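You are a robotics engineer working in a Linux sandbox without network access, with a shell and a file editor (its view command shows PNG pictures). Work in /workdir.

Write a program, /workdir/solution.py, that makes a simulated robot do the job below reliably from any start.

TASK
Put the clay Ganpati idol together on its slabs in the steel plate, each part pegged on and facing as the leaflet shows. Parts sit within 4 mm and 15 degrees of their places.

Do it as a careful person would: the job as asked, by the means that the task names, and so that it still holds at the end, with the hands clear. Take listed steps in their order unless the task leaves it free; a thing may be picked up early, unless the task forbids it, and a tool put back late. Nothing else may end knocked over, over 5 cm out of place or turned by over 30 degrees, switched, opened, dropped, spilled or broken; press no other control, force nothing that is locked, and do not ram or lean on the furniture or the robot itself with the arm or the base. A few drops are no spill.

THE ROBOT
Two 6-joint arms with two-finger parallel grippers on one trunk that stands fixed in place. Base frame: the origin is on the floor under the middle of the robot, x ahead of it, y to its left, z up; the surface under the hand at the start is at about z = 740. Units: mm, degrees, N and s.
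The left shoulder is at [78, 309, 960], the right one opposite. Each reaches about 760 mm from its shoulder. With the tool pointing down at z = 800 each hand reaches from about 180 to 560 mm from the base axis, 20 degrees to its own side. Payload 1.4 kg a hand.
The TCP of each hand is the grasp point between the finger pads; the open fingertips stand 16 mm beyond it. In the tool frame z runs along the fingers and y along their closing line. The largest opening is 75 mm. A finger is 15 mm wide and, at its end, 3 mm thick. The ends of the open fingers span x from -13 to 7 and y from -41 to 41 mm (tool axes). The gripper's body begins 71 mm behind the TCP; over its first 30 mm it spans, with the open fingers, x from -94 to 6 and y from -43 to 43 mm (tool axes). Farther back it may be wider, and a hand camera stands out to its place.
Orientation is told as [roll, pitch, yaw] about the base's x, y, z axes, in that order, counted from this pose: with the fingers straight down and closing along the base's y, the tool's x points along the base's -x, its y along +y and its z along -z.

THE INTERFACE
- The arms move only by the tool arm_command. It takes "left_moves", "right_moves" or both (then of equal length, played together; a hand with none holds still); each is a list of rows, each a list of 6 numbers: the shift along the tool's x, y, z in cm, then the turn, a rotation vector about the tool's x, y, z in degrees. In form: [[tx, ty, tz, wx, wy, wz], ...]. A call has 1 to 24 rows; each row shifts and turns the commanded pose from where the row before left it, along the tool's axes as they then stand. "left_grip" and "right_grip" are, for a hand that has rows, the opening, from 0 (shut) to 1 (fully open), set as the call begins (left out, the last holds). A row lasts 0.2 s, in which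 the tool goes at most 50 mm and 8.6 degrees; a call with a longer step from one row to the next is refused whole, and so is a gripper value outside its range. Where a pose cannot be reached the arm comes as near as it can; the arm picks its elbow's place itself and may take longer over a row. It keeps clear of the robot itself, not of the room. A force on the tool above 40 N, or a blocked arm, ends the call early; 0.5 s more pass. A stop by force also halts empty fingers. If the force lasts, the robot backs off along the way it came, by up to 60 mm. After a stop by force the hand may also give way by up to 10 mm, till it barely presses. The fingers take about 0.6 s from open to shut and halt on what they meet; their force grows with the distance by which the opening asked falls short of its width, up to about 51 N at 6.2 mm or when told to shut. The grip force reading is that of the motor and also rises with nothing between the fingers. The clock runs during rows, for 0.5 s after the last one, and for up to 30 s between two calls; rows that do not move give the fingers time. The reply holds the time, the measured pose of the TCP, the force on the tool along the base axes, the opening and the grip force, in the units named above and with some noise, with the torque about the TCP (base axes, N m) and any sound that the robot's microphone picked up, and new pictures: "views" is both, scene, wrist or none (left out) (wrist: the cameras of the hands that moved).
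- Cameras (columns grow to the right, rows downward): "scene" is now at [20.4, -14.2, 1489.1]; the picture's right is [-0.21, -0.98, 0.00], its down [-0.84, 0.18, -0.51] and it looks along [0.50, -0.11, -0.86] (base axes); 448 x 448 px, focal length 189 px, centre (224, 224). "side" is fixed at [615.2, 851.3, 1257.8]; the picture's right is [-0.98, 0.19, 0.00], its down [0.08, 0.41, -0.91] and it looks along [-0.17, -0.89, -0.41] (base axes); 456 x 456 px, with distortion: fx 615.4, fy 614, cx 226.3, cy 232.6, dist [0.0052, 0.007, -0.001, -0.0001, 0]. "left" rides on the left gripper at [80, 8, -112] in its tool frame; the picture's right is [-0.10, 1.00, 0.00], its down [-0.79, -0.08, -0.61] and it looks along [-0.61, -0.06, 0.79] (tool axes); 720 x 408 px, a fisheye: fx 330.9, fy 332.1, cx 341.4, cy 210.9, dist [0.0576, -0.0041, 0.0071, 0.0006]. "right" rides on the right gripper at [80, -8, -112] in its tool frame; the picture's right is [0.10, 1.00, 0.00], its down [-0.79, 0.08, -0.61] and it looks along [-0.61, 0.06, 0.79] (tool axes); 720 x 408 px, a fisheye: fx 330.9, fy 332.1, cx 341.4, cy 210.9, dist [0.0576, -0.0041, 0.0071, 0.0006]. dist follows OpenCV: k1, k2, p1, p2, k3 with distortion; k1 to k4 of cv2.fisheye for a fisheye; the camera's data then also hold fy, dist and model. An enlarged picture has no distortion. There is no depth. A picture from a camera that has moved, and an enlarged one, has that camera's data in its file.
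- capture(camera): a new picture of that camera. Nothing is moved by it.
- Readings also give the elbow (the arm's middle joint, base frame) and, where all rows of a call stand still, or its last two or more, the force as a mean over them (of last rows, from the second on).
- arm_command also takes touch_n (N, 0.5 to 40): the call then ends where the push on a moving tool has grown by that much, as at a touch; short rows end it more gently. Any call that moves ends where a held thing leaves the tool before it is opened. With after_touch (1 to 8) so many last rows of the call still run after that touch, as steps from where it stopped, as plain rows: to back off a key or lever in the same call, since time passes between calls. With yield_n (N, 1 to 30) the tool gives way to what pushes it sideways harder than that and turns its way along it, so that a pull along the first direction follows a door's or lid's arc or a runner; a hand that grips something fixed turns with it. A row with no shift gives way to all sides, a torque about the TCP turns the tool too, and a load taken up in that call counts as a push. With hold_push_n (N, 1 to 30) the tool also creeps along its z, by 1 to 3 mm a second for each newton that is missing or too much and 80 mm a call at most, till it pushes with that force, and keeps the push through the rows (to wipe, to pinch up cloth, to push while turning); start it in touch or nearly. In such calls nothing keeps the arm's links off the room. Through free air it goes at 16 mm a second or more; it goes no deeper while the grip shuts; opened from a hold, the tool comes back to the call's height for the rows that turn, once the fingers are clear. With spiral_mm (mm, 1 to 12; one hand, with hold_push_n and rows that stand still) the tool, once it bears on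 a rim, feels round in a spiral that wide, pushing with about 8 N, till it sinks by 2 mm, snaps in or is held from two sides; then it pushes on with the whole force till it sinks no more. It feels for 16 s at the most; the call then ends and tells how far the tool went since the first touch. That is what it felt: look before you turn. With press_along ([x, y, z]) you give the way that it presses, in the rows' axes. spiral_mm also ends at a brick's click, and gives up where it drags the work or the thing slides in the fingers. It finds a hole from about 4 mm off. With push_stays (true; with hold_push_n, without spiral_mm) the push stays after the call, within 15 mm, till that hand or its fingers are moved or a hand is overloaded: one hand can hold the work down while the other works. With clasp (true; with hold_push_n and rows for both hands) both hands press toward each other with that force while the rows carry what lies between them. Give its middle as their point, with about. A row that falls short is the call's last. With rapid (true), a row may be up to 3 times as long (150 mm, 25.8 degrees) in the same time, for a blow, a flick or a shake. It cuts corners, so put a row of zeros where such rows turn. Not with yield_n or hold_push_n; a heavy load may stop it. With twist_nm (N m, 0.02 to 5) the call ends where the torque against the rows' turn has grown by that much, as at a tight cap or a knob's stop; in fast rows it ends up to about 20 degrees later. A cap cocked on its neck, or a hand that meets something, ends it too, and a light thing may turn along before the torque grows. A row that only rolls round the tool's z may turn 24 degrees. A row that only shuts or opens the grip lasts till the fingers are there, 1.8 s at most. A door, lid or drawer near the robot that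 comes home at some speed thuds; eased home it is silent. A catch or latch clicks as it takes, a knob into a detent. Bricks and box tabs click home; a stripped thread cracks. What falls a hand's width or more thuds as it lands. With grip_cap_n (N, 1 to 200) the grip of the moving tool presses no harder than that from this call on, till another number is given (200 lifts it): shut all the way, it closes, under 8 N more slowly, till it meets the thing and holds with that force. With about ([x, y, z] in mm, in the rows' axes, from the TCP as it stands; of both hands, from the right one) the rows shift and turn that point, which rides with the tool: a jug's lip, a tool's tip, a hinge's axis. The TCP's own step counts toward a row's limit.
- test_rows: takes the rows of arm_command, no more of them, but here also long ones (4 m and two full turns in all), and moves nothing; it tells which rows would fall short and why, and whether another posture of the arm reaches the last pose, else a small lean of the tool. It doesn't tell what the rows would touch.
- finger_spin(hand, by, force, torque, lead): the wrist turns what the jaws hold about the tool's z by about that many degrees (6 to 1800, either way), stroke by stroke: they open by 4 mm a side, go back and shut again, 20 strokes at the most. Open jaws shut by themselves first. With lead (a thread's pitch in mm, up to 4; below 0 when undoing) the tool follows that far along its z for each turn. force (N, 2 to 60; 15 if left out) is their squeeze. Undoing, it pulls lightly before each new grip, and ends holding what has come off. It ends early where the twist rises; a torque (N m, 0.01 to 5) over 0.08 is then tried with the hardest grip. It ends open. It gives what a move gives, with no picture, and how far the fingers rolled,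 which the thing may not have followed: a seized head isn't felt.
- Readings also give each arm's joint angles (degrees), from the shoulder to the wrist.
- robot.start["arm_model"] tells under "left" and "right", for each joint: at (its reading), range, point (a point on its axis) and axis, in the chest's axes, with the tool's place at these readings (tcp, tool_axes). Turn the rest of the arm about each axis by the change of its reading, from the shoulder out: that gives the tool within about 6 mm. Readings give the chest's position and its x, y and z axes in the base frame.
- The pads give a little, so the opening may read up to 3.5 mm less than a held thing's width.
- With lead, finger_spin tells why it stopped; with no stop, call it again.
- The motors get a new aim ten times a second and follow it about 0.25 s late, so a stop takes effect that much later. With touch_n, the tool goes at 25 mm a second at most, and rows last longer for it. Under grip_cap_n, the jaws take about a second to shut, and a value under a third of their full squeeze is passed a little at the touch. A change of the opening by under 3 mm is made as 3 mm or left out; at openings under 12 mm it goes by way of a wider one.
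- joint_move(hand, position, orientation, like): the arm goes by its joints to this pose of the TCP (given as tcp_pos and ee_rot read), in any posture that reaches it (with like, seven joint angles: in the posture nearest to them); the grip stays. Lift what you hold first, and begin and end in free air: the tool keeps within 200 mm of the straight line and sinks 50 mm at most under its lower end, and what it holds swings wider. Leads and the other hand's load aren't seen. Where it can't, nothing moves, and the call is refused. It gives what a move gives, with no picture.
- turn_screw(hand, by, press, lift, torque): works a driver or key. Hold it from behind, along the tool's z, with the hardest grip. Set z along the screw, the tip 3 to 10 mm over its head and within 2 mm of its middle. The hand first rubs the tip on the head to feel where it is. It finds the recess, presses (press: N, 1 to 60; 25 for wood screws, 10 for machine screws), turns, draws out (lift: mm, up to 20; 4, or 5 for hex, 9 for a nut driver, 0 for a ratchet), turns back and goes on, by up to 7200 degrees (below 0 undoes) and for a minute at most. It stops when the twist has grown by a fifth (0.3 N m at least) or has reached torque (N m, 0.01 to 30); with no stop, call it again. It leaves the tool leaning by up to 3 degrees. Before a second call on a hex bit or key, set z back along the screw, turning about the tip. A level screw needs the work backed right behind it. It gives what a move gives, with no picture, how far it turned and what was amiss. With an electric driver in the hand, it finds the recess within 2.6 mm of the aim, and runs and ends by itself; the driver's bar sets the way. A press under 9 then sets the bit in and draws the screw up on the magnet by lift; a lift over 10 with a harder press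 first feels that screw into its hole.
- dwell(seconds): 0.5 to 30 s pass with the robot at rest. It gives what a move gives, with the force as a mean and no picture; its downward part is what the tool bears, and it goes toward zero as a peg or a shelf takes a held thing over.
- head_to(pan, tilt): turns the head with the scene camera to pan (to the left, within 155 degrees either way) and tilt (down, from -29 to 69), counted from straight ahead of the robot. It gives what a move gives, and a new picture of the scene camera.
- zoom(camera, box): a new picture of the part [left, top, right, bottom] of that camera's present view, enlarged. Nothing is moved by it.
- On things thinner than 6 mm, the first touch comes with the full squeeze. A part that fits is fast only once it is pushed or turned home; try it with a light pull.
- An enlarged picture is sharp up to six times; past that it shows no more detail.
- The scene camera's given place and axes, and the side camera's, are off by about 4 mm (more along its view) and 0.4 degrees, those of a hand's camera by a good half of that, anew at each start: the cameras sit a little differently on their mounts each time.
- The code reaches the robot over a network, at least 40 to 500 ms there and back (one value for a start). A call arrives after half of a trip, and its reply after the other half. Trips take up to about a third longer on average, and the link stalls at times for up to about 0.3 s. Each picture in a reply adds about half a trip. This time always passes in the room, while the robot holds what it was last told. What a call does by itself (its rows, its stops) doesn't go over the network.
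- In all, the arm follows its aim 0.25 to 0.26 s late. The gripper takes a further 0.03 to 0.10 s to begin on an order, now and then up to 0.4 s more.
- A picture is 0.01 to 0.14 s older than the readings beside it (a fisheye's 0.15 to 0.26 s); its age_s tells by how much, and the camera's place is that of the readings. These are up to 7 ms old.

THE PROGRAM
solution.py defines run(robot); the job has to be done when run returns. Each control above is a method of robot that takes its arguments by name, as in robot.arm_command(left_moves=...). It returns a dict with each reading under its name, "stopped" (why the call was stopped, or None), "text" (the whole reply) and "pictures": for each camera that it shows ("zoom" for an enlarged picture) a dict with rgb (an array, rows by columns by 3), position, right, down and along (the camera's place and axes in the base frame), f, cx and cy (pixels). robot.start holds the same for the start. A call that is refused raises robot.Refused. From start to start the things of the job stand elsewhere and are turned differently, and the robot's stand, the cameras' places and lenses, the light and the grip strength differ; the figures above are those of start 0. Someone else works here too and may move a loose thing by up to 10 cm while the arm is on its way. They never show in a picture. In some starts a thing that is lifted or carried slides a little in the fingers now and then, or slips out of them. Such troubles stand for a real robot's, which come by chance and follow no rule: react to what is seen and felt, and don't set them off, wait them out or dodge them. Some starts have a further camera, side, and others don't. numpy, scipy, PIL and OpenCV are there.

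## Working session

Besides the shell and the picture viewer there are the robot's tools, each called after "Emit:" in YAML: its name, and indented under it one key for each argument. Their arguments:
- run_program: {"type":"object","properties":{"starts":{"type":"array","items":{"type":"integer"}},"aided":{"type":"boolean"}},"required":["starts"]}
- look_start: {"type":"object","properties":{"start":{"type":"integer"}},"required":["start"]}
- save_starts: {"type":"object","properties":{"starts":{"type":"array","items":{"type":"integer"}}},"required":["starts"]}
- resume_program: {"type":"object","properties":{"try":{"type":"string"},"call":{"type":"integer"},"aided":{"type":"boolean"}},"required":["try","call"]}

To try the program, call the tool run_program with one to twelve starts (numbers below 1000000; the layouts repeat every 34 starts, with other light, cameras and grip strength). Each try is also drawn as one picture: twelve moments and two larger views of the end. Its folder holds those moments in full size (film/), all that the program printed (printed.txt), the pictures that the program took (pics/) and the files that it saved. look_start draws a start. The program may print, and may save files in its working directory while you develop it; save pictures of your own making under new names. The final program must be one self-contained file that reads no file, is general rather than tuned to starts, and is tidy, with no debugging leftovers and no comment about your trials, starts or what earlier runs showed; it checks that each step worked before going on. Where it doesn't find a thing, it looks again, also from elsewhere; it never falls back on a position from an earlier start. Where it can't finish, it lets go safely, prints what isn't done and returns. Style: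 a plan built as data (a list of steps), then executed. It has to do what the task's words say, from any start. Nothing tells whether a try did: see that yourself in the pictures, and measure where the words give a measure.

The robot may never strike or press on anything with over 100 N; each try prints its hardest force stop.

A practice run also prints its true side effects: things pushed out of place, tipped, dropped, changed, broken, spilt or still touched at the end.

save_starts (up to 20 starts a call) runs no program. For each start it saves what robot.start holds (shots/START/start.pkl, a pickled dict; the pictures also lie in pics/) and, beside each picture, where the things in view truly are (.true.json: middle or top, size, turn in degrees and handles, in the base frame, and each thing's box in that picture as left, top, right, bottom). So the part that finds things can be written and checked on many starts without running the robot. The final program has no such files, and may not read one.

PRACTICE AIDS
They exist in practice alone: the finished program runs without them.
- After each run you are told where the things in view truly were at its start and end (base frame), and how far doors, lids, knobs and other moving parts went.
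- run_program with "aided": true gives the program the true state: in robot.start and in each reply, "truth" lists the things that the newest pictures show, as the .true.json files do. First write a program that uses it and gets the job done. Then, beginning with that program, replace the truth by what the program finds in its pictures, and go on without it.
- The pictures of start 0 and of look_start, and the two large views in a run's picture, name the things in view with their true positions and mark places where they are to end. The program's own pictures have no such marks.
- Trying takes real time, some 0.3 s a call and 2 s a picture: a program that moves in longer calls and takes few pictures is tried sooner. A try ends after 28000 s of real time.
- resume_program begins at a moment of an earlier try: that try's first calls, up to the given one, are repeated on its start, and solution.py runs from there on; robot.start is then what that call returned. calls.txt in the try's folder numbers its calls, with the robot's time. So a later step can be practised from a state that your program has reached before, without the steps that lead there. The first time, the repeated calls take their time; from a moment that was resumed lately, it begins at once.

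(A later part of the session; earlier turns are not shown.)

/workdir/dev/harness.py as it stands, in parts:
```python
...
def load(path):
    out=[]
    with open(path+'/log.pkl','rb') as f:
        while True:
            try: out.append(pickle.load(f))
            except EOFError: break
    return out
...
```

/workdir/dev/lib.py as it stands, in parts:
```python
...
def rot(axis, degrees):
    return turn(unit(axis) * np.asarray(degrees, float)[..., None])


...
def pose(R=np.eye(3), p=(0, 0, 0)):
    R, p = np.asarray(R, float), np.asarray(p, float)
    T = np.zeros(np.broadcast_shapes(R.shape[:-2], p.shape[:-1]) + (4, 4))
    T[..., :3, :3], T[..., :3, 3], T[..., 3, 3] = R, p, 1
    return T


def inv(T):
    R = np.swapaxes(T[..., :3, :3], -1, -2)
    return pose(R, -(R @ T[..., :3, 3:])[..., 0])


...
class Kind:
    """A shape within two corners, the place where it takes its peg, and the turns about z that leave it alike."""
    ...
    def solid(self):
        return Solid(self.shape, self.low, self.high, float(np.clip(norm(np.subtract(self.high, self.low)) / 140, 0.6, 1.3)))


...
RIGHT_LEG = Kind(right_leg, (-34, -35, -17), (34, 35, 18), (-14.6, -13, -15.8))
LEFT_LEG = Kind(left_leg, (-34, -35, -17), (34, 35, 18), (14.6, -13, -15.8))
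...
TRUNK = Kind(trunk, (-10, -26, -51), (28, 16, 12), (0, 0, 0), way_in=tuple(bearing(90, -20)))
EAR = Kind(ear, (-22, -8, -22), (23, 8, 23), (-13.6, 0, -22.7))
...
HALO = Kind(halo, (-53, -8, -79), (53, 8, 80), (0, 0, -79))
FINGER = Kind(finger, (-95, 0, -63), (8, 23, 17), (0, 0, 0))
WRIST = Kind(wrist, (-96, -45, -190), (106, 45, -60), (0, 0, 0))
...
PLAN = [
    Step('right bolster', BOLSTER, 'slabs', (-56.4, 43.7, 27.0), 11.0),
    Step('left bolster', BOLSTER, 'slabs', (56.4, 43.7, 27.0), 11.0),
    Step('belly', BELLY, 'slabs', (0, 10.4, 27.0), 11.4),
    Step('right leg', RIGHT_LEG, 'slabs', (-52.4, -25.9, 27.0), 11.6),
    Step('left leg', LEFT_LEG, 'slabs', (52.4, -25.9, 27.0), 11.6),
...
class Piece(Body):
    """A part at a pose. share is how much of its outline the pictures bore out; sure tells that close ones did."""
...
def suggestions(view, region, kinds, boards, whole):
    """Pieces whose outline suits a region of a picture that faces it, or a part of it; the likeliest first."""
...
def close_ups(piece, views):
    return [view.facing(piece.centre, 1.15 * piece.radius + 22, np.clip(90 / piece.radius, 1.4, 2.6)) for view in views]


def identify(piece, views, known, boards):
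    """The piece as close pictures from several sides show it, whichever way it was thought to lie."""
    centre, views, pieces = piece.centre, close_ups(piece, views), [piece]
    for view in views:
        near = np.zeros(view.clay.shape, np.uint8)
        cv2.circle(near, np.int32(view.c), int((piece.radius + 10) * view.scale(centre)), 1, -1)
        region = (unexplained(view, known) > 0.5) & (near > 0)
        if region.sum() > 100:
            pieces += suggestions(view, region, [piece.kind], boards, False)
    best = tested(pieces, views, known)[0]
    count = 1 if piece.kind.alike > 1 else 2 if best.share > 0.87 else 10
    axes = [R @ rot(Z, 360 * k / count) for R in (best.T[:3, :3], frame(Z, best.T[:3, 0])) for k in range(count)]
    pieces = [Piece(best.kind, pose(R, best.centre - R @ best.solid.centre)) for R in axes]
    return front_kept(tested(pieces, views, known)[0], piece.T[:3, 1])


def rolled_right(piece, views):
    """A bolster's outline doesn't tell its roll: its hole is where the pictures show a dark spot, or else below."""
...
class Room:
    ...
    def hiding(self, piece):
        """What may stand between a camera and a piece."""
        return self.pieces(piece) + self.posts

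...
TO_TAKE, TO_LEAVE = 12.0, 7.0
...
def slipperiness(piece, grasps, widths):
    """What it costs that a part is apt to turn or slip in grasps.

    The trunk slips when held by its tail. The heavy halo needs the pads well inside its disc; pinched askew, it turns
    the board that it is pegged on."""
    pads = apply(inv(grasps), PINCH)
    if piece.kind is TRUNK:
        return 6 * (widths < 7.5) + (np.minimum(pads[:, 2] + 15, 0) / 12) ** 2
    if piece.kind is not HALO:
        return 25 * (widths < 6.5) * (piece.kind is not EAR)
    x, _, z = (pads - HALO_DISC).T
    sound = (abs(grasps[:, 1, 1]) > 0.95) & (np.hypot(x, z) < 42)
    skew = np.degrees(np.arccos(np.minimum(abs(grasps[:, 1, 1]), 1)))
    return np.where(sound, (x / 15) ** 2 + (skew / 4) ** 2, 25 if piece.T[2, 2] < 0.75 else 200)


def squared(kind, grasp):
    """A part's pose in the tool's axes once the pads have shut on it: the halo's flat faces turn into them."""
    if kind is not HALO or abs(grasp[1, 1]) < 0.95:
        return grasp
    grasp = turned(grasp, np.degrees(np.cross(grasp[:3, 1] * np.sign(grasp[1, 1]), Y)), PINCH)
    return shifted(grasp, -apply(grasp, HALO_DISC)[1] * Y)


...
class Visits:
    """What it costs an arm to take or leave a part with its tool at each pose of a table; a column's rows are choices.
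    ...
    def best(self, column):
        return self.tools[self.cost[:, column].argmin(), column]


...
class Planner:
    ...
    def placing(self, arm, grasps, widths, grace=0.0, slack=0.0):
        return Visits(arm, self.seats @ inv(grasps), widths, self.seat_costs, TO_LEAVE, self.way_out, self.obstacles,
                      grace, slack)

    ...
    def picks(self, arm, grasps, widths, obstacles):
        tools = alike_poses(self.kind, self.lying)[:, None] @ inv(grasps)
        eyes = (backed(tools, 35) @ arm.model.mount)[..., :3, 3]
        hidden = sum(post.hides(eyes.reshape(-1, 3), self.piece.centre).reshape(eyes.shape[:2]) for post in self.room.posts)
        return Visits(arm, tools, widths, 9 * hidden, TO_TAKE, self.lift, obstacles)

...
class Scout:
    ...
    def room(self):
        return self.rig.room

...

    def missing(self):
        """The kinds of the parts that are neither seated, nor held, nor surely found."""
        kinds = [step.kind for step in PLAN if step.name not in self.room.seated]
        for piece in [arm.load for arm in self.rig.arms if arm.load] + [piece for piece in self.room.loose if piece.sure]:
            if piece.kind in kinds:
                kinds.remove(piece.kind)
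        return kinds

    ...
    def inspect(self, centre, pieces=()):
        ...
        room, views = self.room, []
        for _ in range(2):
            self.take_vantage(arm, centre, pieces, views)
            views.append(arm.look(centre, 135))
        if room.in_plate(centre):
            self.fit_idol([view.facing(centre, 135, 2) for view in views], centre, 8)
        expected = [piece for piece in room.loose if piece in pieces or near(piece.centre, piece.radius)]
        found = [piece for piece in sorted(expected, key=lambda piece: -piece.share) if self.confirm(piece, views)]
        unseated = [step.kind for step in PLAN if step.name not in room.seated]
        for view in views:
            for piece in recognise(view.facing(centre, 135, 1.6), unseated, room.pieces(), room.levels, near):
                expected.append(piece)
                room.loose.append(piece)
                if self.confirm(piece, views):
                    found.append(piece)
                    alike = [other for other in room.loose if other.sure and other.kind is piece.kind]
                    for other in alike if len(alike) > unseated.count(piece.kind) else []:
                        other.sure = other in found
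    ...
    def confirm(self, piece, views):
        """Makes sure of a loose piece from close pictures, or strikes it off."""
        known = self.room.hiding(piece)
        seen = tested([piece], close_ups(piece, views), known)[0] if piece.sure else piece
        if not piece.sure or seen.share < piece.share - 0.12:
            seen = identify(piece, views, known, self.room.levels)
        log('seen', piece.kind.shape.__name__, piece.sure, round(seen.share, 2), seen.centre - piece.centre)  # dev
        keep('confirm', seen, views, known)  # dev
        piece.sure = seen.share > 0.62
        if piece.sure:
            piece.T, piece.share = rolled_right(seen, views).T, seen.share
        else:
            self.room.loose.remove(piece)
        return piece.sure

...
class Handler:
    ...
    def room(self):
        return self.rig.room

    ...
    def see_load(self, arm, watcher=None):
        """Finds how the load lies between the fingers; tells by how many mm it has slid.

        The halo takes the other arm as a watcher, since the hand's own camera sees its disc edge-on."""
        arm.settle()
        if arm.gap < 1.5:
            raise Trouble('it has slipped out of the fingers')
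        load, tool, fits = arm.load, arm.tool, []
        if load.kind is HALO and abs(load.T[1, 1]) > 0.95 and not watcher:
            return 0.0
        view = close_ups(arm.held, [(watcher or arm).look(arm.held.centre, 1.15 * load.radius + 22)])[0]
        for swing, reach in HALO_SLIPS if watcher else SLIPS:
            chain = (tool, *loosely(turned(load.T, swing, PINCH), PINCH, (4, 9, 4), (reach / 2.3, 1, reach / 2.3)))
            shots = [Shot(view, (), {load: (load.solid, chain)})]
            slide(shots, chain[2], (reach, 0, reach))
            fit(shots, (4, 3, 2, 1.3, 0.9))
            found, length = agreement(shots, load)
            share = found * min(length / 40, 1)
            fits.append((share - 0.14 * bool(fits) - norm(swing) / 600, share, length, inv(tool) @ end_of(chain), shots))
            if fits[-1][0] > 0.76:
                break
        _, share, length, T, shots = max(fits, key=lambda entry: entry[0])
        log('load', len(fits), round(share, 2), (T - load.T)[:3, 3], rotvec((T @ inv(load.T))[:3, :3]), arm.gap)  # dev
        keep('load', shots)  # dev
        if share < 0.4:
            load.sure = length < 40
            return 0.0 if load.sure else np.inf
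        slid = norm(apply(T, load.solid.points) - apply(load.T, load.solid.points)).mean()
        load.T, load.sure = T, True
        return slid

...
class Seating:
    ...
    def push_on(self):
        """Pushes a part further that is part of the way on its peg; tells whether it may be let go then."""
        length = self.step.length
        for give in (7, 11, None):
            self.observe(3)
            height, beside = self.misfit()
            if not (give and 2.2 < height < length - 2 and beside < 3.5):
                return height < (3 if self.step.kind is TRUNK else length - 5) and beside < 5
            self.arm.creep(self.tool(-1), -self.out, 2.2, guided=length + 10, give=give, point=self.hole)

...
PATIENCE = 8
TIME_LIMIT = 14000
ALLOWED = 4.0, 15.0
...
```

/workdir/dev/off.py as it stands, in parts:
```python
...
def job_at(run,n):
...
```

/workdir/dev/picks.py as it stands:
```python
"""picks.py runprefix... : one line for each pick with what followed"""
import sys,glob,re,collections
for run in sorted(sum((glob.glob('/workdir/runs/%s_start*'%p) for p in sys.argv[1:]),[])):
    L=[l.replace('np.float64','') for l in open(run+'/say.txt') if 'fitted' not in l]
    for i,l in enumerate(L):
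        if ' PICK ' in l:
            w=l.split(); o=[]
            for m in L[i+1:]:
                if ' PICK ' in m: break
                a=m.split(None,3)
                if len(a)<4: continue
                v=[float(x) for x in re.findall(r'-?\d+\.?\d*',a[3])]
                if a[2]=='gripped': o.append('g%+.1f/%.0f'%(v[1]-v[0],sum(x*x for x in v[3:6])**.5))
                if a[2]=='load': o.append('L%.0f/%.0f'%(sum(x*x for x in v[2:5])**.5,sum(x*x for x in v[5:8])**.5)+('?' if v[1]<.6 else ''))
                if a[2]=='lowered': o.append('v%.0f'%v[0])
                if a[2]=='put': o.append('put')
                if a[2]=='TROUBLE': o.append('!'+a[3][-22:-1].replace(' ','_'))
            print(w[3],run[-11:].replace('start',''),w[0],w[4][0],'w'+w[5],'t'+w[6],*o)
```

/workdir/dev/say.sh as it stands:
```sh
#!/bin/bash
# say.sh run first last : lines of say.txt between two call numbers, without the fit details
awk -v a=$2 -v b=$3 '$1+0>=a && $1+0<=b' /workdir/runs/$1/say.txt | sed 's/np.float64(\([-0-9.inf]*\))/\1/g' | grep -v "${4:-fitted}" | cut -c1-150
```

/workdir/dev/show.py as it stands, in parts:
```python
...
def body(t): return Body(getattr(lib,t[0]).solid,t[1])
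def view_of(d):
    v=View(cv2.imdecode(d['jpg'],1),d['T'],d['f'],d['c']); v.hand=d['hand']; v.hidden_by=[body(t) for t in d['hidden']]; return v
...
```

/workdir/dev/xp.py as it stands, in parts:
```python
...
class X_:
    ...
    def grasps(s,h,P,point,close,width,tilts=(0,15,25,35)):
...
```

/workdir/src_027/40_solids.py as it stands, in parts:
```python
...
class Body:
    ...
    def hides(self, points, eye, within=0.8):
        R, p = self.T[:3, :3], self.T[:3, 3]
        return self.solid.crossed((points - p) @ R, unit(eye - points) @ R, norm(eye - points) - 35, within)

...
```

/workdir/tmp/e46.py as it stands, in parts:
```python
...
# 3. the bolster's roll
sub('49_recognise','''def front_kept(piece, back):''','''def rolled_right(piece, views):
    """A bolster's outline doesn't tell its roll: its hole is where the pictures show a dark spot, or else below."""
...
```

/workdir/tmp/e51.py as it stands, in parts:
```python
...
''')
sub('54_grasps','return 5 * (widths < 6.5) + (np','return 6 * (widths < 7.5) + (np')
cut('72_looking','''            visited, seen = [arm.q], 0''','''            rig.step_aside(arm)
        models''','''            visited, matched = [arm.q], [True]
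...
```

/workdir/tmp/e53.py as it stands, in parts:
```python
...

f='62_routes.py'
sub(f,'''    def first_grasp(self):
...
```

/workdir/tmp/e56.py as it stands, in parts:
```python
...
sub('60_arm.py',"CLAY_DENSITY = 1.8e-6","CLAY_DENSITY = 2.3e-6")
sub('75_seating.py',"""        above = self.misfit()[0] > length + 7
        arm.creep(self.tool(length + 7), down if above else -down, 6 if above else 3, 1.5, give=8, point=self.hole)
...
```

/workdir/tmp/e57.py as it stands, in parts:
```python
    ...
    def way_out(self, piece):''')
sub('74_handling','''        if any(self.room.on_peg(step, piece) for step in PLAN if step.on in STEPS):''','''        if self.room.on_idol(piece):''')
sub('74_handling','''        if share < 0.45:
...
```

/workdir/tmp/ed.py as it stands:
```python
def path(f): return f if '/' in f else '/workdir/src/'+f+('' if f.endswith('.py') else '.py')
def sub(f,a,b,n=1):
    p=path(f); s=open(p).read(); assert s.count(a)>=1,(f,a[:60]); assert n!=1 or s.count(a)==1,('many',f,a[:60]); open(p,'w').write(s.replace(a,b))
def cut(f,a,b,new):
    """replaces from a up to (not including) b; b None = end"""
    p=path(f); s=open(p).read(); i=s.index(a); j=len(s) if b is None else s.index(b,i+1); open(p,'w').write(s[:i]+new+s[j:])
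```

```bash
cd /workdir/tmp && cat > e58.py <<'EOF'
from ed import *
sub('43_parts','''FINGER = Kind(''','''TWINS = {RIGHT_LEG: LEFT_LEG, LEFT_LEG: RIGHT_LEG}
FINGER = Kind(''')
sub('49_recognise','''def identify(piece, views, known, boards):
    """The piece as close pictures from several sides show it, whichever way it was thought to lie."""
    centre, views, pieces = piece.centre, close_ups(piece, views), [piece]
''','''def identify(piece, views, known, boards, wanted):
    """The piece as close pictures from several sides show it, whichever way it was thought to lie.

    A leg looks much like the other one turned over, so it may turn out to be that."""
    centre, views, pieces = piece.centre, close_ups(piece, views), [piece]
    kinds = [kind for kind in (piece.kind, TWINS.get(piece.kind)) if kind in (piece.kind, *wanted)]
''')
sub('49_recognise','''suggestions(view, region, [piece.kind], boards, False)''','''suggestions(view, region, kinds, boards, False)''')
sub('49_recognise','''    pieces = [Piece(best.kind, pose(R, best.centre - R @ best.solid.centre)) for R in axes]
''','''    choices = [(best.kind, R) for R in axes] + [(kind, axes[0] @ rot(Y, 180)) for kind in kinds if kind is not best.kind]
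    pieces = [Piece(kind, pose(R, best.centre - R @ kind.solid.centre)) for kind, R in choices]
''')
sub('72_looking','''            seen = identify(piece, views, known, self.room.levels)''','''            seen = identify(piece, views, known, self.room.levels, self.unseated())''')
sub('72_looking','''            piece.T, piece.share = rolled_right(seen, views).T, seen.share''','''            piece.kind, piece.solid, piece.T, piece.share = seen.kind, seen.solid, rolled_right(seen, views).T, seen.share''')
sub('72_looking','''    def missing(self):
        """The kinds of the parts that are neither seated, nor held, nor surely found."""
        kinds = [step.kind for step in PLAN if step.name not in self.room.seated]
''','''    def unseated(self):
        return [step.kind for step in PLAN if step.name not in self.room.seated]

    def missing(self):
        """The kinds of the parts that are neither seated, nor held, nor surely found."""
        kinds = self.unseated()
''')
sub('72_looking','''        unseated = [step.kind for step in PLAN if step.name not in room.seated]
''','''        unseated = self.unseated()
''')
sub('62_routes','''        return Visits(arm, self.seats @ inv(grasps), widths,''','''        grasps = np.reshape([squared(self.kind, grasp) for grasp in grasps], (-1, 4, 4))
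        return Visits(arm, self.seats @ inv(grasps), widths,''')
sub('75_seating','''height < (3 if self.step.kind is TRUNK else length - 5) and beside < 5''','''height < (3 if self.step.kind in (TRUNK, HALO) else length - 5) and beside < 5''')
EOF
python e58.py && cd .. && python build.py && sed -n 135,174p src/40_solids.py && cat > tmp/tw.py <<'EOF'
import sys,time,glob; sys.path.insert(0,'/workdir/dev')
from show import *
np.set_printoptions(precision=1,suppress=True,linewidth=200)
import off
for run in sys.argv[1:]:
    L=load('/workdir/runs/'+run); seen=0
    for e in L:
        if e['_name']=='confirm' and e['shots'][0]['things']['p'][0] in ('RIGHT_LEG','LEFT_LEG') and seen<3:
            seen+=1
            k,T=e['shots'][0]['things']['p']; views=[view_of(s['view']) for s in e['shots']]; known=[body(t) for t in e['shots'][0]['blockers']]
            job,_=off.job_at(run,e['_n']); t=time.time()
            r=identify(Piece(getattr(lib,k),T),views,known,job.room.levels,[RIGHT_LEG,LEFT_LEG])
            print(run,e['_n'],k,'up %.2f share %.2f'%(T[2,2],e['share']),'->',r.kind.shape.__name__,'up %.2f share %.2f'%(r.T[2,2],r.share),'%.1fs'%(time.time()-t))
EOF
python tmp/tw.py 027_start142 027_start140 027_start137 027_start141
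```

```text
@dataclass(eq=False)
class Body:
    """A solid at a pose."""
    solid: Solid
    T: np.ndarray

    @property
    def centre(self):
        return apply(self.T, self.solid.centre)

    @property
    def radius(self):
        return self.solid.radius

    def distance(self, points):
        return self.solid.distance((points - self.T[:3, 3]) @ self.T[:3, :3])

    def looms(self, eye):
        """The angle from its middle within which it lies for an eye."""
        share = self.solid.radius / norm(self.centre - eye)
        return np.degrees(np.arcsin(share)) if share < 1 else 180

    def hides(self, points, eye, within=0.8):
        R, p = self.T[:3, :3], self.T[:3, 3]
        return self.solid.crossed((points - p) @ R, unit(eye - points) @ R, norm(eye - points) - 35, within)

    def rim(self, eye, others=(), spacing=1.5, view=None):
        """Its outline from an eye as far as the others leave it in view: points, and normals square to the sight."""
        points, normals = self.solid.rim(apply(inv(self.T), eye), spacing)
        points, normals = apply(self.T, points), normals @ self.T[:3, :3].T
        if view:
            seen = view.covers(view.project(points))
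            points, normals = points[seen], normals[seen]
        for other in others:
            apart = angle(other.centre - eye, self.centre - eye)
            if other is not self and apart < self.looms(eye) + other.looms(eye):
                seen = ~other.hides(points, eye)
                points, normals = points[seen], normals[seen]
        ways = unit(eye - points)
        return points, unit(normals - ways * np.einsum('ij,ij->i', normals, ways)[:, None])
027_start142 457 RIGHT_LEG up -1.00 share 0.90 -> left_leg up 1.00 share 0.98 2.0s
027_start142 967 RIGHT_LEG up 0.89 share 0.82 -> left_leg up -0.89 share 0.97 1.2s
027_start142 1453 LEFT_LEG up -0.89 share 0.83 -> right_leg up 0.95 share 0.98 1.2s
027_start140 488 RIGHT_LEG up 0.81 share 0.98 -> right_leg up 0.81 share 0.98 1.3s
027_start140 546 RIGHT_LEG up 1.00 share 0.96 -> right_leg up 1.00 share 0.97 1.2s
027_start140 645 LEFT_LEG up 1.00 share 0.98 -> left_leg up 1.00 share 0.98 1.2s
027_start137 462 RIGHT_LEG up 1.00 share 0.99 -> right_leg up 1.00 share 0.99 1.2s
027_start137 571 LEFT_LEG up 1.00 share 0.98 -> left_leg up 1.00 share 0.98 1.3s
027_start141 479 RIGHT_LEG up 1.00 share 0.98 -> right_leg up 1.00 share 0.98 1.2s
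027_start141 577 LEFT_LEG up 1.00 share 0.97 -> left_leg up 1.00 share 0.97 1.1s
```

```bash
cd /workdir && python dev/picks.py 027 | grep -i " ear\|trunk" | cut -c1-190; python dev/picks.py 026 | grep -i " ear" | cut -c1-190
```

```text
trunk 27_136 1373 l w19 t15 g-1.2/2 L1/1 L1/1 g+1.5/1 L4/6 L3/3 v-1
trunk 27_137 1193 l w13 t50 g-0.6/2 L4/5 L1/1 g+0.5/3 L8/22 L1/3 put
trunk 27_137 1312 r w13 t37 g-0.8/2 L2/3 L1/1 v-1
trunk 27_138 1261 l w5 t13 g-1.1/2 L1/3 L1/3 g-0.2/2 L0/0? !ed_out_of_the_fingers
trunk 27_138 1390 l w19 t4 g-0.2/2 L1/2 L1/0 g-0.2/3 L2/2 L0/1 v-0
trunk 27_139 1452 l w32 t36 g-3.0/3 L2/7 L3/1 g-15.8/3 !_on_it_as_they_should L6/26 !ight_arm_finds_no_way L1/6 g-0.8/0 L2/3 L1/3 v-1
trunk 27_140 1424 l w19 t13 g-1.1/4 L1/5 L3/1 g-1.6/3 L4/3 L2/1 v-1
trunk 27_141 1108 l w63 t36 g-1.3/2 L2/4 L1/2 put
trunk 27_141 1164 r w9 t45 g-0.2/2 L2/4 L1/1 v-1
trunk 27_142 2813 l w5 t37 g-1.1/2 L1/1 L0/1 g-0.2/2 L1/1 L1/1 v-0
trunk 27_143 1318 r w9 t53 g-1.0/1 L1/2 L1/2 put
trunk 27_143 1401 r w13 t37 g-0.6/2 L1/2 L1/0 v-0
trunk 27_144 1204 l w7 t56 g-0.8/2 L2/2 L2/2 g+0.6/0 L2/3 L1/0 v-1
trunk 27_145 1240 l w19 t48 g-0.8/2 L1/1 L0/1 g-0.4/1 L2/6 L1/3 v-2
```

```bash
cd /workdir && (python dev/picks.py 027; python dev/picks.py 026; python dev/picks.py 025) | grep "^ear" | cut -c5-150
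```

```text
27_136 1521 r w14 t0 g+0.0/2 L0/1 L1/1 v-1 !ht_ear_unseated_False
27_136 1638 r w5 t24 g+0.9/4 !ht_ear_unseated_False
27_136 1724 r w5 t24 g+0.3/3
27_136 1809 l w43 t6 g-2.2/1 L2/1 L1/1 g+1.1/1 L0/2? L1/2 put
27_136 1932 r w5 t24 g+1.1/1 L1/4 L1/1? !s_slid_in_the_fingers L1/2 put
27_136 2025 r w14 t36 g-0.9/3 L1/3 L1/0 put
27_136 2103 r w5 t1 g+0.8/4 L1/2 L0/1 v-1
27_137 1414 l w43 t49 g-43.4/10 !_on_it_as_they_should
27_137 1460 l w15 t26 g-1.5/3 !_now_the_measured_one
27_137 1534 r w14 t36 g-0.3/2 L1/2 L1/1 g-1.4/2 L2/2? L1/4 v1
27_137 1682 l w42 t12 g-1.7/2 L2/1 L3/0 v2
27_138 1545 r w43 t37 g-1.5/2 L1/1 L0/1 put
27_138 1623 r w5 t48 g+0.0/3 L1/2 L1/1 v-0
27_138 1715 l w43 t5 g-1.2/2 L2/3 L2/1 g+1.0/2 L1/4 L1/4 v-1
27_139 1686 r w5 t50 g-3.2/4 L4/15 L1/2 v-0
27_139 1790 r w14 t40 g-1.8/4 L1/4 L1/2 v-0 !_is_no_way_to_take_it !_is_no_way_to_take_it !_is_no_way_to_take_it
27_140 1579 l w5 t60 g+4.9/1 !_on_it_as_they_should
27_140 1619 l w5 t60 g-1.1/2 L1/3 L0/3? !s_slid_in_the_fingers L0/3? put
27_140 1694 l w44 t0 g-1.8/3 L2/1 L2/1 g+1.0/1 L1/4 L0/1 v-1
27_140 1843 r w14 t24 g-0.3/2 L1/2 L0/1 v-1
27_141 1276 r w5 t36 g+0.5/1 L1/2 L1/1 v-1
27_141 1373 l w44 t6 g-43.3/22 !_on_it_as_they_should
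27_141 1422 l w43 t1 !omething_on_their_way
27_141 1449 r w43 t48 g-2.2/5 L3/2 L1/0 !omething_on_their_way
27_141 1574 l w40 t13 g-39.5/4 !_on_it_as_they_should
27_141 1614 l w44 t1 g-1.8/1 L1/1 L1/6 g+0.9/1 L1/2 L1/1 v-1
27_142 2961 r w14 t12 g-0.5/2 L4/9 L1/0 put
27_142 3021 r w14 t12 g+0.4/2 L1/2 L0/2 v-0
27_142 3110 l w36 t36 g-0.3/1 L2/3 L1/1 g+0.9/0 L1/1 L1/1 v-0
27_143 1521 r w5 t24 g+1.0/1 L1/2 L0/1 v-1
27_143 1615 l w36 t2 g-0.5/2 L2/2 L1/1 g+1.0/1 L1/2 L1/3 v-0
27_144 1357 l w5 t48 g+1.0/1 L0/0? L0/0? !s_slid_in_the_fingers L0/1? put
27_144 1428 r w5 t48 g+0.4/2 L1/0 L1/1 v-1
27_144 1523 r w5 t36 g+1.0/1 L1/2 L1/15 v-1
27_145 1418 r w14 t1 g+0.2/3 L1/2 L0/0 v-1
27_145 1512 l w43 t13 g-1.5/3 L2/1 L2/1 v-0
026_30 1485 r w14 t12 g-1.8/2 L1/10 L1/2 put
026_30 1550 r w5 t36 g+0.5/2 L1/3 L0/0 v-0
026_30 1669 l w36 t36 g-0.2/5 L4/4 L2/4 g+1.0/1 L1/2 L0/1 v-1
026_31 1504 r w5 t12 g+1.1/2 L0/2 L1/2 v-0
026_31 1600 l w44 t0 g-1.8/3 L1/1 L2/1 g+0.8/2 L1/2 L1/2 v-1
026_32 1555 l w14 t12 g+0.1/2 L2/2 L1/2 put
026_32 1614 r w14 t12 g-0.6/2 L1/3 L1/2 v-1
026_32 1712 r w14 t24 g-0.6/1 L1/3 L1/0 v-1
026_32 2020 r w5 t0 g+0.9/2 L1/3 L0/1 v-0
026_33 1802 r w5 t24 g+1.0/1 L0/1 L0/0 v-1
026_33 1893 l w42 t12 g-2.2/2 L1/2 L2/1 v1 !left_arm_finds_no_way !left_arm_finds_no_way !left_arm_finds_no_way !left_arm_finds_no_way !left_arm_f
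026_89 1725 r w14 t28 g-0.8/2 L1/1 L1/1 v-0 !ht_ear_unseated_False
026_89 1853 r w14 t48 g-0.7/1 L1/3 L1/4 put
026_89 1918 r w14 t12 g+0.1/1 L1/3 L1/0 v-0
026_91 1350 l w5 t36 g+1.0/2 L2/3 L1/3? v0
026_91 1449 r w14 t36 g-0.5/1 L1/3 L1/1 put
026_91 1520 l w5 t48 g-0.2/1 L1/3 L2/3 v0
026_92 1454 l w15 t48 g-0.6/2 L1/5 L1/0 v-2
026_92 1539 r w5 t12 g+1.1/2 L2/3 L1/1 v-1
026_95 1492 r w14 t24 g-0.2/3 L0/1 L1/2 v-0
026_95 1579 l w44 t0 g-1.8/1 L1/1 L1/1 g+0.3/1 L2/3 L1/0 v-1
026_95 2101 l w5 t48 !not_where_it_was_seen
026_95 2140 l w5 t48 !not_where_it_was_seen
026_95 2186 l w5 t48 !not_where_it_was_seen
026_95 2238 l w14 t48 g-1.3/1 L2/4 L1/1 v-1
026_97 1754 r w5 t50 g-2.0/2 L4/15 L5/10 v-0 !ht_ear_unseated_False
026_97 1866 r w14 t27 g-1.3/1 L1/11? !_now_the_measured_one !mouse_unseated_False !chest_unseated_True !ng_arm_unseated_False !head_unseated_True 
025_54 1329 l w36 t12 g-0.5/2 L2/1 L3/1 g+0.3/1 L0/1 L1/1 v-1 !ht_ear_unseated_False
025_54 1497 r w14 t12 g+0.2/6 L1/4 L0/0 v-0
025_56 1468 r w5 t48 g-1.2/1 L1/2 L0/0 v-1
025_56 1549 l w44 t0 !omething_on_their_way
025_56 1584 l w42 t21 !omething_on_their_way
025_56 1619 l w41 t8 !omething_on_their_way
025_56 1654 l w41 t9 g-1.4/2 L1/0 L3/1 v12 v10
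025_57 1448 l w5 t36 g+1.1/1 L1/2 L1/3? !s_slid_in_the_fingers L1/1 put
025_57 1516 l w14 t36 g-0.8/1 L2/4 L3/9? v7
025_57 1643 r w14 t36 g-0.3/1 L1/1 L1/2 put
025_57 1710 l w44 t12 g-1.7/4 L2/1 L1/1 v1
025_58 3230 l w15 t48 g-0.4/2 L1/2 L1/2 v-1
025_58 3326 r w5 t12 g+1.1/3 L1/2 L1/2 v-1
025_59 1316 r w14 t1 g+0.5/4 L2/3 L0/0 v-1
025_59 1436 l w42 t14 g-42.4/16 !_on_it_as_they_should
025_59 1476 l w42 t14 g-42.4/18 !_on_it_as_they_should
025_59 1517 l w43 t19 !omething_on_their_way
025_59 1539 l w44 t1 !omething_on_their_way
025_59 1562 l w42 t12 !omething_on_their_way
025_59 1582 l w36 t36 g-35.6/21 !_on_it_as_they_should
025_59 1630 l w36 t15 !omething_on_their_way
025_59 2172 l w41 t3 !omething_on_their_way
025_59 2194 l w43 t12 !omething_on_their_way
025_59 2214 l w43 t16 !omething_on_their_way
025_59 2235 l w43 t14 !omething_on_their_way
025_59 2256 l w43 t5 !omething_on_their_way
025_60 1281 l w43 t16 !omething_on_their_way
025_60 1315 l w43 t28 !omething_on_their_way
025_60 1352 l w43 t16 !omething_on_their_way
025_60 1386 l w43 t19 !omething_on_their_way
025_60 1421 l w43 t29 !omething_on_their_way
025_60 1458 l w43 t34 !omething_on_their_way
025_60 1494 l w43 t28 !omething_on_their_way
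025_60 1533 r w5 t12 g-0.1/1 L2/1 L1/2? !s_slid_in_the_fingers L1/3 put
025_60 1602 l w43 t47 g-43.3/11 !_on_it_as_they_should
025_60 1669 r w42 t24 g-1.8/4 L0/0 L1/0 g-0.1/1 L1/2 L1/3 v0
025_60 2291 l w36 t11 g-1.0/2 L2/6 L2/1 g+1.1/3 L0/1 L2/2 v-0
025_62 1455 l w14 t17 g-1.4/1 L1/11 L1/2 v-0
025_62 1549 r w5 t36 g+0.8/2 L1/3 L1/2 v-1
025_63 1683 l w15 t42 g-1.4/1 !_now_the_measured_one
025_63 1750 l w36 t36 g-0.2/3 L2/2 L2/4 !ight_arm_finds_no_way L1/2 g-1.2/1 L1/6 L1/1 v-0
025_63 2004 r w14 t31 g-1.8/2 L2/14? L2/9 v-1
```

```bash
cd /workdir && bash dev/say.sh 027_start138 1290 1392 "fitted\|arrived\|way True\|STATE"; bash dev/say.sh 027_start140 728 772 "fitted\|arrived\|way True\|STATE"; bash dev/say.sh 027_start139 1452 1600 "fitted\|arrived\|way True\|STATE"; python dev/show.py 027_start140 $(grep sighted runs/027_start140/say.txt | awk '$1>730 && $1<760 {print $1}')
```

```text
1291 t2277 load 1 0.97 [-1.3  0.6 -0.2] [-1.2 -2.5  1.8] 4.1
1291 t2277 onward [(33.4, 'rest'), (12.6, 'pass')]
1299 t2294 load 1 0.98 [ 0.4 -0.9  0.3] [ 1.9  1.3 -1. ] 4.0
1308 t2308 sighted 0.97 [-0.7  2.4  1.1] [ 1.5  0.1 -0.1]
1313 t2321 sighted 0.96 [-0.3 -0.8  1.4] [ 0.1  0.2 -0.1]
1321 t2333 sighted 0.92 [-0.4  0.2 -0.4] [-0.1 -0.1  0. ]
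1328 t2347 gripped 18.6 18.4 16.0 [ 0.5  1.6 -0.1]
1329 t2348 STOPPED stopped in row 2 (right hand): the held thing left the tool; the commanded pose is now the measured one
1341 t2367 load 14 0.0 [ 0.2 -0.   0.1] [0.  0.3 0. ] 2.8
1341 t2367 onward []
1348 t2382 TROUBLE trunk it has slipped out of the fingers
1359 t2398 seen trunk False 0.0 [0. 0. 0.]
1390 t2443 seen trunk False 0.96 [ 0.2 -1.   0.3]
1390 t2443 direct []
1390 t2443 detours left 68 [(38.7, 'rest'), (20.2, 'pass')]
1390 t2443 detours right 26 [(39.4, 'rest'), (21.8, 'pass')]
1390 t2443 PICK trunk left 19 4 
730 t937 seen ear True 0.9 [2.1 2.6 0.9]
730 t937 seen mouse False 0.9 [-0.4 -0.3 -2.7]
730 t937 direct [(7.9, 'left'), (10.5, 'right')]
730 t937 PICK mouse left 13 48 
737 t951 sighted 0.0 [-0.  0. -0.] [ 0.  0. -0.]
737 t951 TROUBLE mouse it is not where it was seen
750 t964 seen ear True 0.99 [ 0.  -1.4 -0. ]
750 t964 seen mouse True 0.8 [-0.1 -1.2 -0.2]
750 t964 direct [(7.9, 'left'), (10.5, 'right')]
750 t964 PICK mouse left 18 48 
758 t978 sighted 0.0 [ 0. -0. -0.] [0.  0.2 0.1]
758 t978 TROUBLE mouse it is not where it was seen
771 t991 seen ear True 0.96 [-0.4  0.5  0.2]
771 t991 seen mouse True 0.87 [-0.3  0.4 -0.1]
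771 t991 direct [(11.6, 'left'), (10.1, 'right')]
771 t991 PICK mouse right 18 11 
1452 t1920 seen trunk True 0.98 [ 0.1  0.4 -0.4]
1452 t1920 direct []
1452 t1920 detours left 11 [(40.7, 'rest'), (22.5, 'rest'), (21.8, 'pass')]
1452 t1920 detours right 0 []
1452 t1920 PICK trunk left 32 36 
1459 t1939 sighted 0.99 [ 0.  -0.2 -0.9] [-0.1 -0.1  0.1]
1465 t1945 sighted 0.97 [0.3 0.  0. ] [ 0.1 -0.1  0.1]
1471 t1955 gripped 31.6 28.6 15.7 [ 0.9 -2.4 -1.1]
1480 t1967 load 1 0.97 [ 0.7 -0.6 -1.6] [-6.6  0.7  2.4] 28.6
1480 t1967 onward [(33.2, 'rest'), (14.8, 'rest'), (13.8, 'pass')]
1490 t1981 load 1 0.98 [-2.6  0.5 -0.8] [-1.1 -0.6  0.4] 28.4
1501 t1997 sighted 0.96 [2.5 0.4 5.8] [ 0.6 -0.  -0.6]
1510 t2012 sighted 0.85 [-0.4  1.  -1.7] [ 0.8  1.  -0. ]
1516 t2020 sighted 0.8 [-1.   2.1  0.2] [ 0.6  0.3 -0.2]
1522 t2031 gripped 15.8 0.0 42.0 [ 1.1 -0.6 -2.4]
1529 t2042 TROUBLE trunk the fingers did not close on it as they should
1531 t2044 onward [(19.8, 'pass')]
1543 t2059 load 14 0.65 [-3.5 -0.4 -4.3] [-23.9  -6.2   6.8] 21.3
1552 t2072 sighted 1.0 [ 0.4  2.1 -0.3] [ 3.2 -2.6 -2.8]
1553 t2076 TROUBLE trunk the right arm finds no way
1555 t2078 onward [(28.0, 'pass')]
1568 t2096 load 1 0.81 [-0.8  1.1  0.2] [-2.7  1.8  4.6] 21.3
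1577 t2107 sighted 0.96 [ 0.6  5.7 -2.5] [ 0.9 -0.4 -0.8]
1586 t2122 sighted 0.97 [0.8 0.4 1.7] [-0.  -0.1 -0.2]
1592 t2129 sighted 0.96 [ 0.4  0.2 -1.4] [ 0.2 -0.1 -0.1]
```

View /workdir/tmp/a.png

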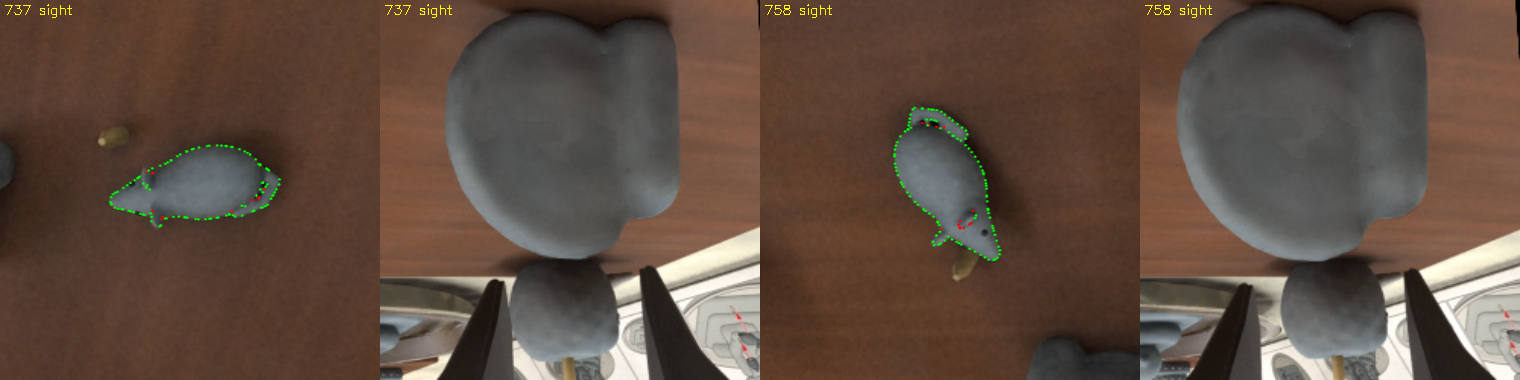

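```bash
cd /workdir/tmp && cat > e59.py <<'EOF'
from ed import *
sub('62_routes','''        hidden = sum(post.hides(eyes.reshape(-1, 3), self.piece.centre).reshape(eyes.shape[:2]) for post in self.room.posts)
        return Visits(arm, tools, widths, 9 * hidden, TO_TAKE, self.lift, obstacles)''','''        hidden = np.any([thing.hides(eyes.reshape(-1, 3), self.piece.centre) for thing in self.room.hiding(self.piece)], 0)
        return Visits(arm, tools, widths, 9 * hidden.reshape(eyes.shape[:2]), TO_TAKE, self.lift, obstacles)''')
sub('54_grasps','''    The trunk slips when held by its tail. The heavy halo needs the pads well inside its disc; pinched askew, it turns
    the board that it is pegged on."""''','''    The trunk slips when held by its tail, an ear when held by the end of its root. The heavy halo needs the pads well
    inside its disc; pinched askew, it turns the board that it is pegged on."""''')
sub('54_grasps','''    if piece.kind is not HALO:
        return 25 * (widths < 6.5) * (piece.kind is not EAR)
''','''    if piece.kind is EAR:
        return 12 * (widths < 20) * (abs(grasps[:, 1, 1]) < 0.7)
    if piece.kind is not HALO:
        return 25 * (widths < 6.5)
''')
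sub('74_handling','''        The halo takes the other arm as a watcher, since the hand's own camera sees its disc edge-on."""''',
'''        The hand's own camera sees a flat part edge-on: an ear poorly, and the halo so that it takes a watcher."""''')
sub('74_handling','''        if load.kind is HALO and abs(load.T[1, 1]) > 0.95 and not watcher:
''','''        edge_on = abs(load.T[1, 1]) > 0.95 and not watcher
        if load.kind is HALO and edge_on:
''')
sub('74_handling','''            load.sure = length < 40
''','''            load.sure = length < 40 or load.kind is EAR and edge_on and share > 0.2
''')
sub('76_job','TIME_LIMIT = 14000','TIME_LIMIT = 7500')
EOF
python e59.py && cd .. && python build.py && grep -n "def hides" -A10 src/40_solids.py src/48_survey.py src/44_outlines.py src/42_shapes.py| head -40; grep -nv "# dev$" src/[0-8]*.py | awk -F: '{l=$0; sub(/^[^:]*:[0-9]*:/,"",l); if (length(l)>120) print}'
```

```text
src/40_solids.py:157:    def hides(self, points, eye, within=0.8):
src/40_solids.py-158-        R, p = self.T[:3, :3], self.T[:3, 3]
src/40_solids.py-159-        return self.solid.crossed((points - p) @ R, unit(eye - points) @ R, norm(eye - points) - 35, within)
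src/40_solids.py-160-
src/40_solids.py-161-    def rim(self, eye, others=(), spacing=1.5, view=None):
src/40_solids.py-162-        """Its outline from an eye as far as the others leave it in view: points, and normals square to the sight."""
src/40_solids.py-163-        points, normals = self.solid.rim(apply(inv(self.T), eye), spacing)
src/40_solids.py-164-        points, normals = apply(self.T, points), normals @ self.T[:3, :3].T
src/40_solids.py-165-        if view:
src/40_solids.py-166-            seen = view.covers(view.project(points))
src/40_solids.py-167-            points, normals = points[seen], normals[seen]
--
src/48_survey.py:31:    def hides(self, points, eye):
src/48_survey.py-32-        starts, ways = apply(inv(self.T), points), (eye - points) @ self.T[:3, :3] + 1e-9
src/48_survey.py-33-        faces = (np.array([-self.half, self.half])[:, None] - starts) / ways
src/48_survey.py-34-        return faces.min(0).max(1, initial=0) < faces.max(0).min(1, initial=1)
src/48_survey.py-35-
src/48_survey.py-36-
src/48_survey.py-37-def level_at(boards, points):
src/48_survey.py-38-    """The height of the table, or of the last of the boards, under points."""
src/48_survey.py-39-    level = np.full(np.shape(points)[:-1], TABLE)
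src/48_survey.py-40-    for board in boards:
src/48_survey.py-41-        level[board.distance(points * np.array([1, 1, 0]) + Z * TABLE) < 0] = board.centre[2] + board.half[2]
src/30_camera.py:26:        maps = np.concatenate([clay_maps(self.rgb[max(top - 48, 0):top + band + 48])[min(top, 48):][:band] for top in tops])
src/30_camera.py:82:                                   mine @ self.T[:3, :3].T @ other.T[:3, :3] @ np.linalg.inv(its), self.rgb.shape[1::-1])
src/30_camera.py:87:        view = View(np.zeros((2 * half, 2 * half, 3), np.uint8), pose(frame(centre - self.eye, self.T[:3, 0]), self.eye),
src/40_solids.py:120:        """Points and normals, about spacing apart, where the skin turns away from an eye and is not hidden by itself."""
src/43_parts.py:15:        return Solid(self.shape, self.low, self.high, float(np.clip(norm(np.subtract(self.high, self.low)) / 140, 0.6, 1.3)))
src/46_fit.py:109:    shifts = np.stack(np.meshgrid(*(fine * np.arange(-n, n + 1) for n in np.rint(np.broadcast_to(reach, 3) / fine))), -1)
src/46_fit.py:171:    windows = np.lib.stride_tricks.sliding_window_view(np.pad(edges, [(CELLS + 1,) * 2] * 2 + [(0, 0)]), (side,) * 2, (0, 1))
src/48_survey.py:83:        gain = np.median((sample(whole.rgb, whole.project(eye + 500 * tile.rays(uv))) + 1.0) / (sample(tile.rgb, uv) + 1.0),
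src/48_survey.py:158:            found.append((line[k] - 2 * line[k - 12:k - 5].mean(), T @ pose(p=(0, 111 + 2 * k, 0)), cells[:, k - 1:k + 20]))
src/48_survey.py:161:    return Box(T @ pose(rot(X, -34), (4 * inked.argmax() - 112, -8, 0)) @ pose(p=(0, 100, 130)), np.array([228, 100, 200]))
src/49_recognise.py:62:        shots = [Shot(view, () if alone else loosely(view.T, piece.centre, 0, 0.8), {piece: (piece.solid, chain)}, known)
src/49_recognise.py:120:    choices = [(best.kind, R) for R in axes] + [(kind, axes[0] @ rot(Y, 180)) for kind in kinds if kind is not best.kind]
src/52_room.py:142:        return (ahead > -240) & (ahead < 360) & (abs(points[..., 1] + 100) < 680) & (self.furniture[-1].distance(points) > -10)
src/52_room.py:156:                for thing in [*(thing for thing in self.furniture + self.loose if level_at([board], thing.centre) > TABLE),
src/54_grasps.py:9:WRIST_CORES = np.array([[-80, 30, -74, 14], [-80, -30, -74, 14], [-8, 30, -74, 14], [-8, -30, -74, 14], [87, 0, -121.5, 14],
src/54_grasps.py:28:    skews = np.r_[angle(normals, lines) + angle(solid.slope(ends), -lines), 1.5 * angle(extremes[:, 0] - extremes[:, 1], across)]
src/54_grasps.py:50:            near = norm(middles - R @ middles[k]) < 2 + kind.solid.radius / (4 if abs(lines[k, 2]) > 0.8 or kind is HALO else 8)
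src/54_grasps.py:131:        near = (norm(tools[..., :3, 3] - SHOULDER[arm.hand]) < 780) & (tools[..., 2, 3] - 100 * tools[..., 2, 2] > TABLE)
src/54_grasps.py:139:            posture = 9 / np.maximum(margin, 1) + np.maximum(slack - margin, 0) + (angle(T[:, :3, 2], -Z) / 60) ** 2 + 3 * T[:, 2, 1] ** 2
src/62_routes.py:58:        piece, arm = Piece(self.kind, self.lying), min(self.arms, key=lambda arm: norm(self.piece.centre - SHOULDER[arm.hand]))
src/62_routes.py:70:        hidden = np.any([thing.hides(eyes.reshape(-1, 3), self.piece.centre) for thing in self.room.hiding(self.piece)], 0)
src/62_routes.py:98:        """The loose part that keeps the hands from this piece, and the bodies of the arm that would take it; or None."""
src/62_routes.py:143:                            for spot in self.room.free_spots(self.piece, self.keep_off or []) for R in axes], (-1, 4, 4))
src/62_routes.py:182:        rests = [set_down(self.kind, pose(R, spot - R @ self.kind.solid.centre), self.room.boards) for spot in spots for R in axes]
src/62_routes.py:192:        chosen, onward = (np.repeat(column[:480 // len(turns)], len(turns)) for column in self.final_grasps(giver.other))
src/62_routes.py:195:        total[(angle(grasps[:, None, 2, :3], others[:, 2, :3]) < 70) | (other_widths > 30) & (self.kind is EAR)] = np.inf
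src/62_routes.py:197:                                (finger_balls(other_widths), finger_balls(other_widths + TO_TAKE), wrist_balls(False))], 1)
src/62_routes.py:209:            total[np.outer(angle(grasps[:, 2, :3], grasps[i, 2, :3]) < 20, angle(others[:, 2, :3], others[j, 2, :3]) < 20)] = np.inf
src/62_routes.py:222:            if all(arm.allowed(q).all() and arm.leeway(q, 50, self.obstacles + arm.other.obstacles(tools[arm.other][k])[:1],
src/70_moving.py:21:        self.room = Room(pose(p=(470, 0, TABLE)), [], [*wall_beside(-340), Box.standing((650, 0), (1000, 3000), 0, TABLE + 175)])
src/72_looking.py:74:        for piece in [arm.load for arm in self.rig.arms if arm.load] + [piece for piece in self.room.loose if piece.sure]:
src/72_looking.py:172:            piece.kind, piece.solid, piece.T, piece.share = seen.kind, seen.solid, rolled_right(seen, views).T, seen.share
src/74_handling.py:63:            if not (6 if piece.kind is HALO else max(width - 8, 1.5)) < arm.gap < width + (2.6 if arm.other.load else 4):
src/74_handling.py:143:            fits.append((share - 0.14 * bool(fits) - norm(swing) / 600, share, length, inv(tool) @ end_of(chain), shots))
src/75_seating.py:100:            if margin[0] > 3 and arm.allowed(q)[0] and arm.leeway(q, OPEN, self.room.obstacles(), True, arm.load)[0] > 6:
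src/75_seating.py:147:                pushes.append(share < 0.45 or (apply(inv(self.room.base), self.foot) - foot) @ self.step.kind.way_in > 2.6)
src/75_seating.py:151:        way, stride, give = (down, 6, 8) if self.misfit()[0] > length + 7 else (-down, 3, 9 + 6 * (self.step.kind is HALO))
src/76_job.py:97:            planner = Planner(self.rig.arms, self.room, its_step, piece, self.tried[its_step.name], keep_off=hindrance[1])
```

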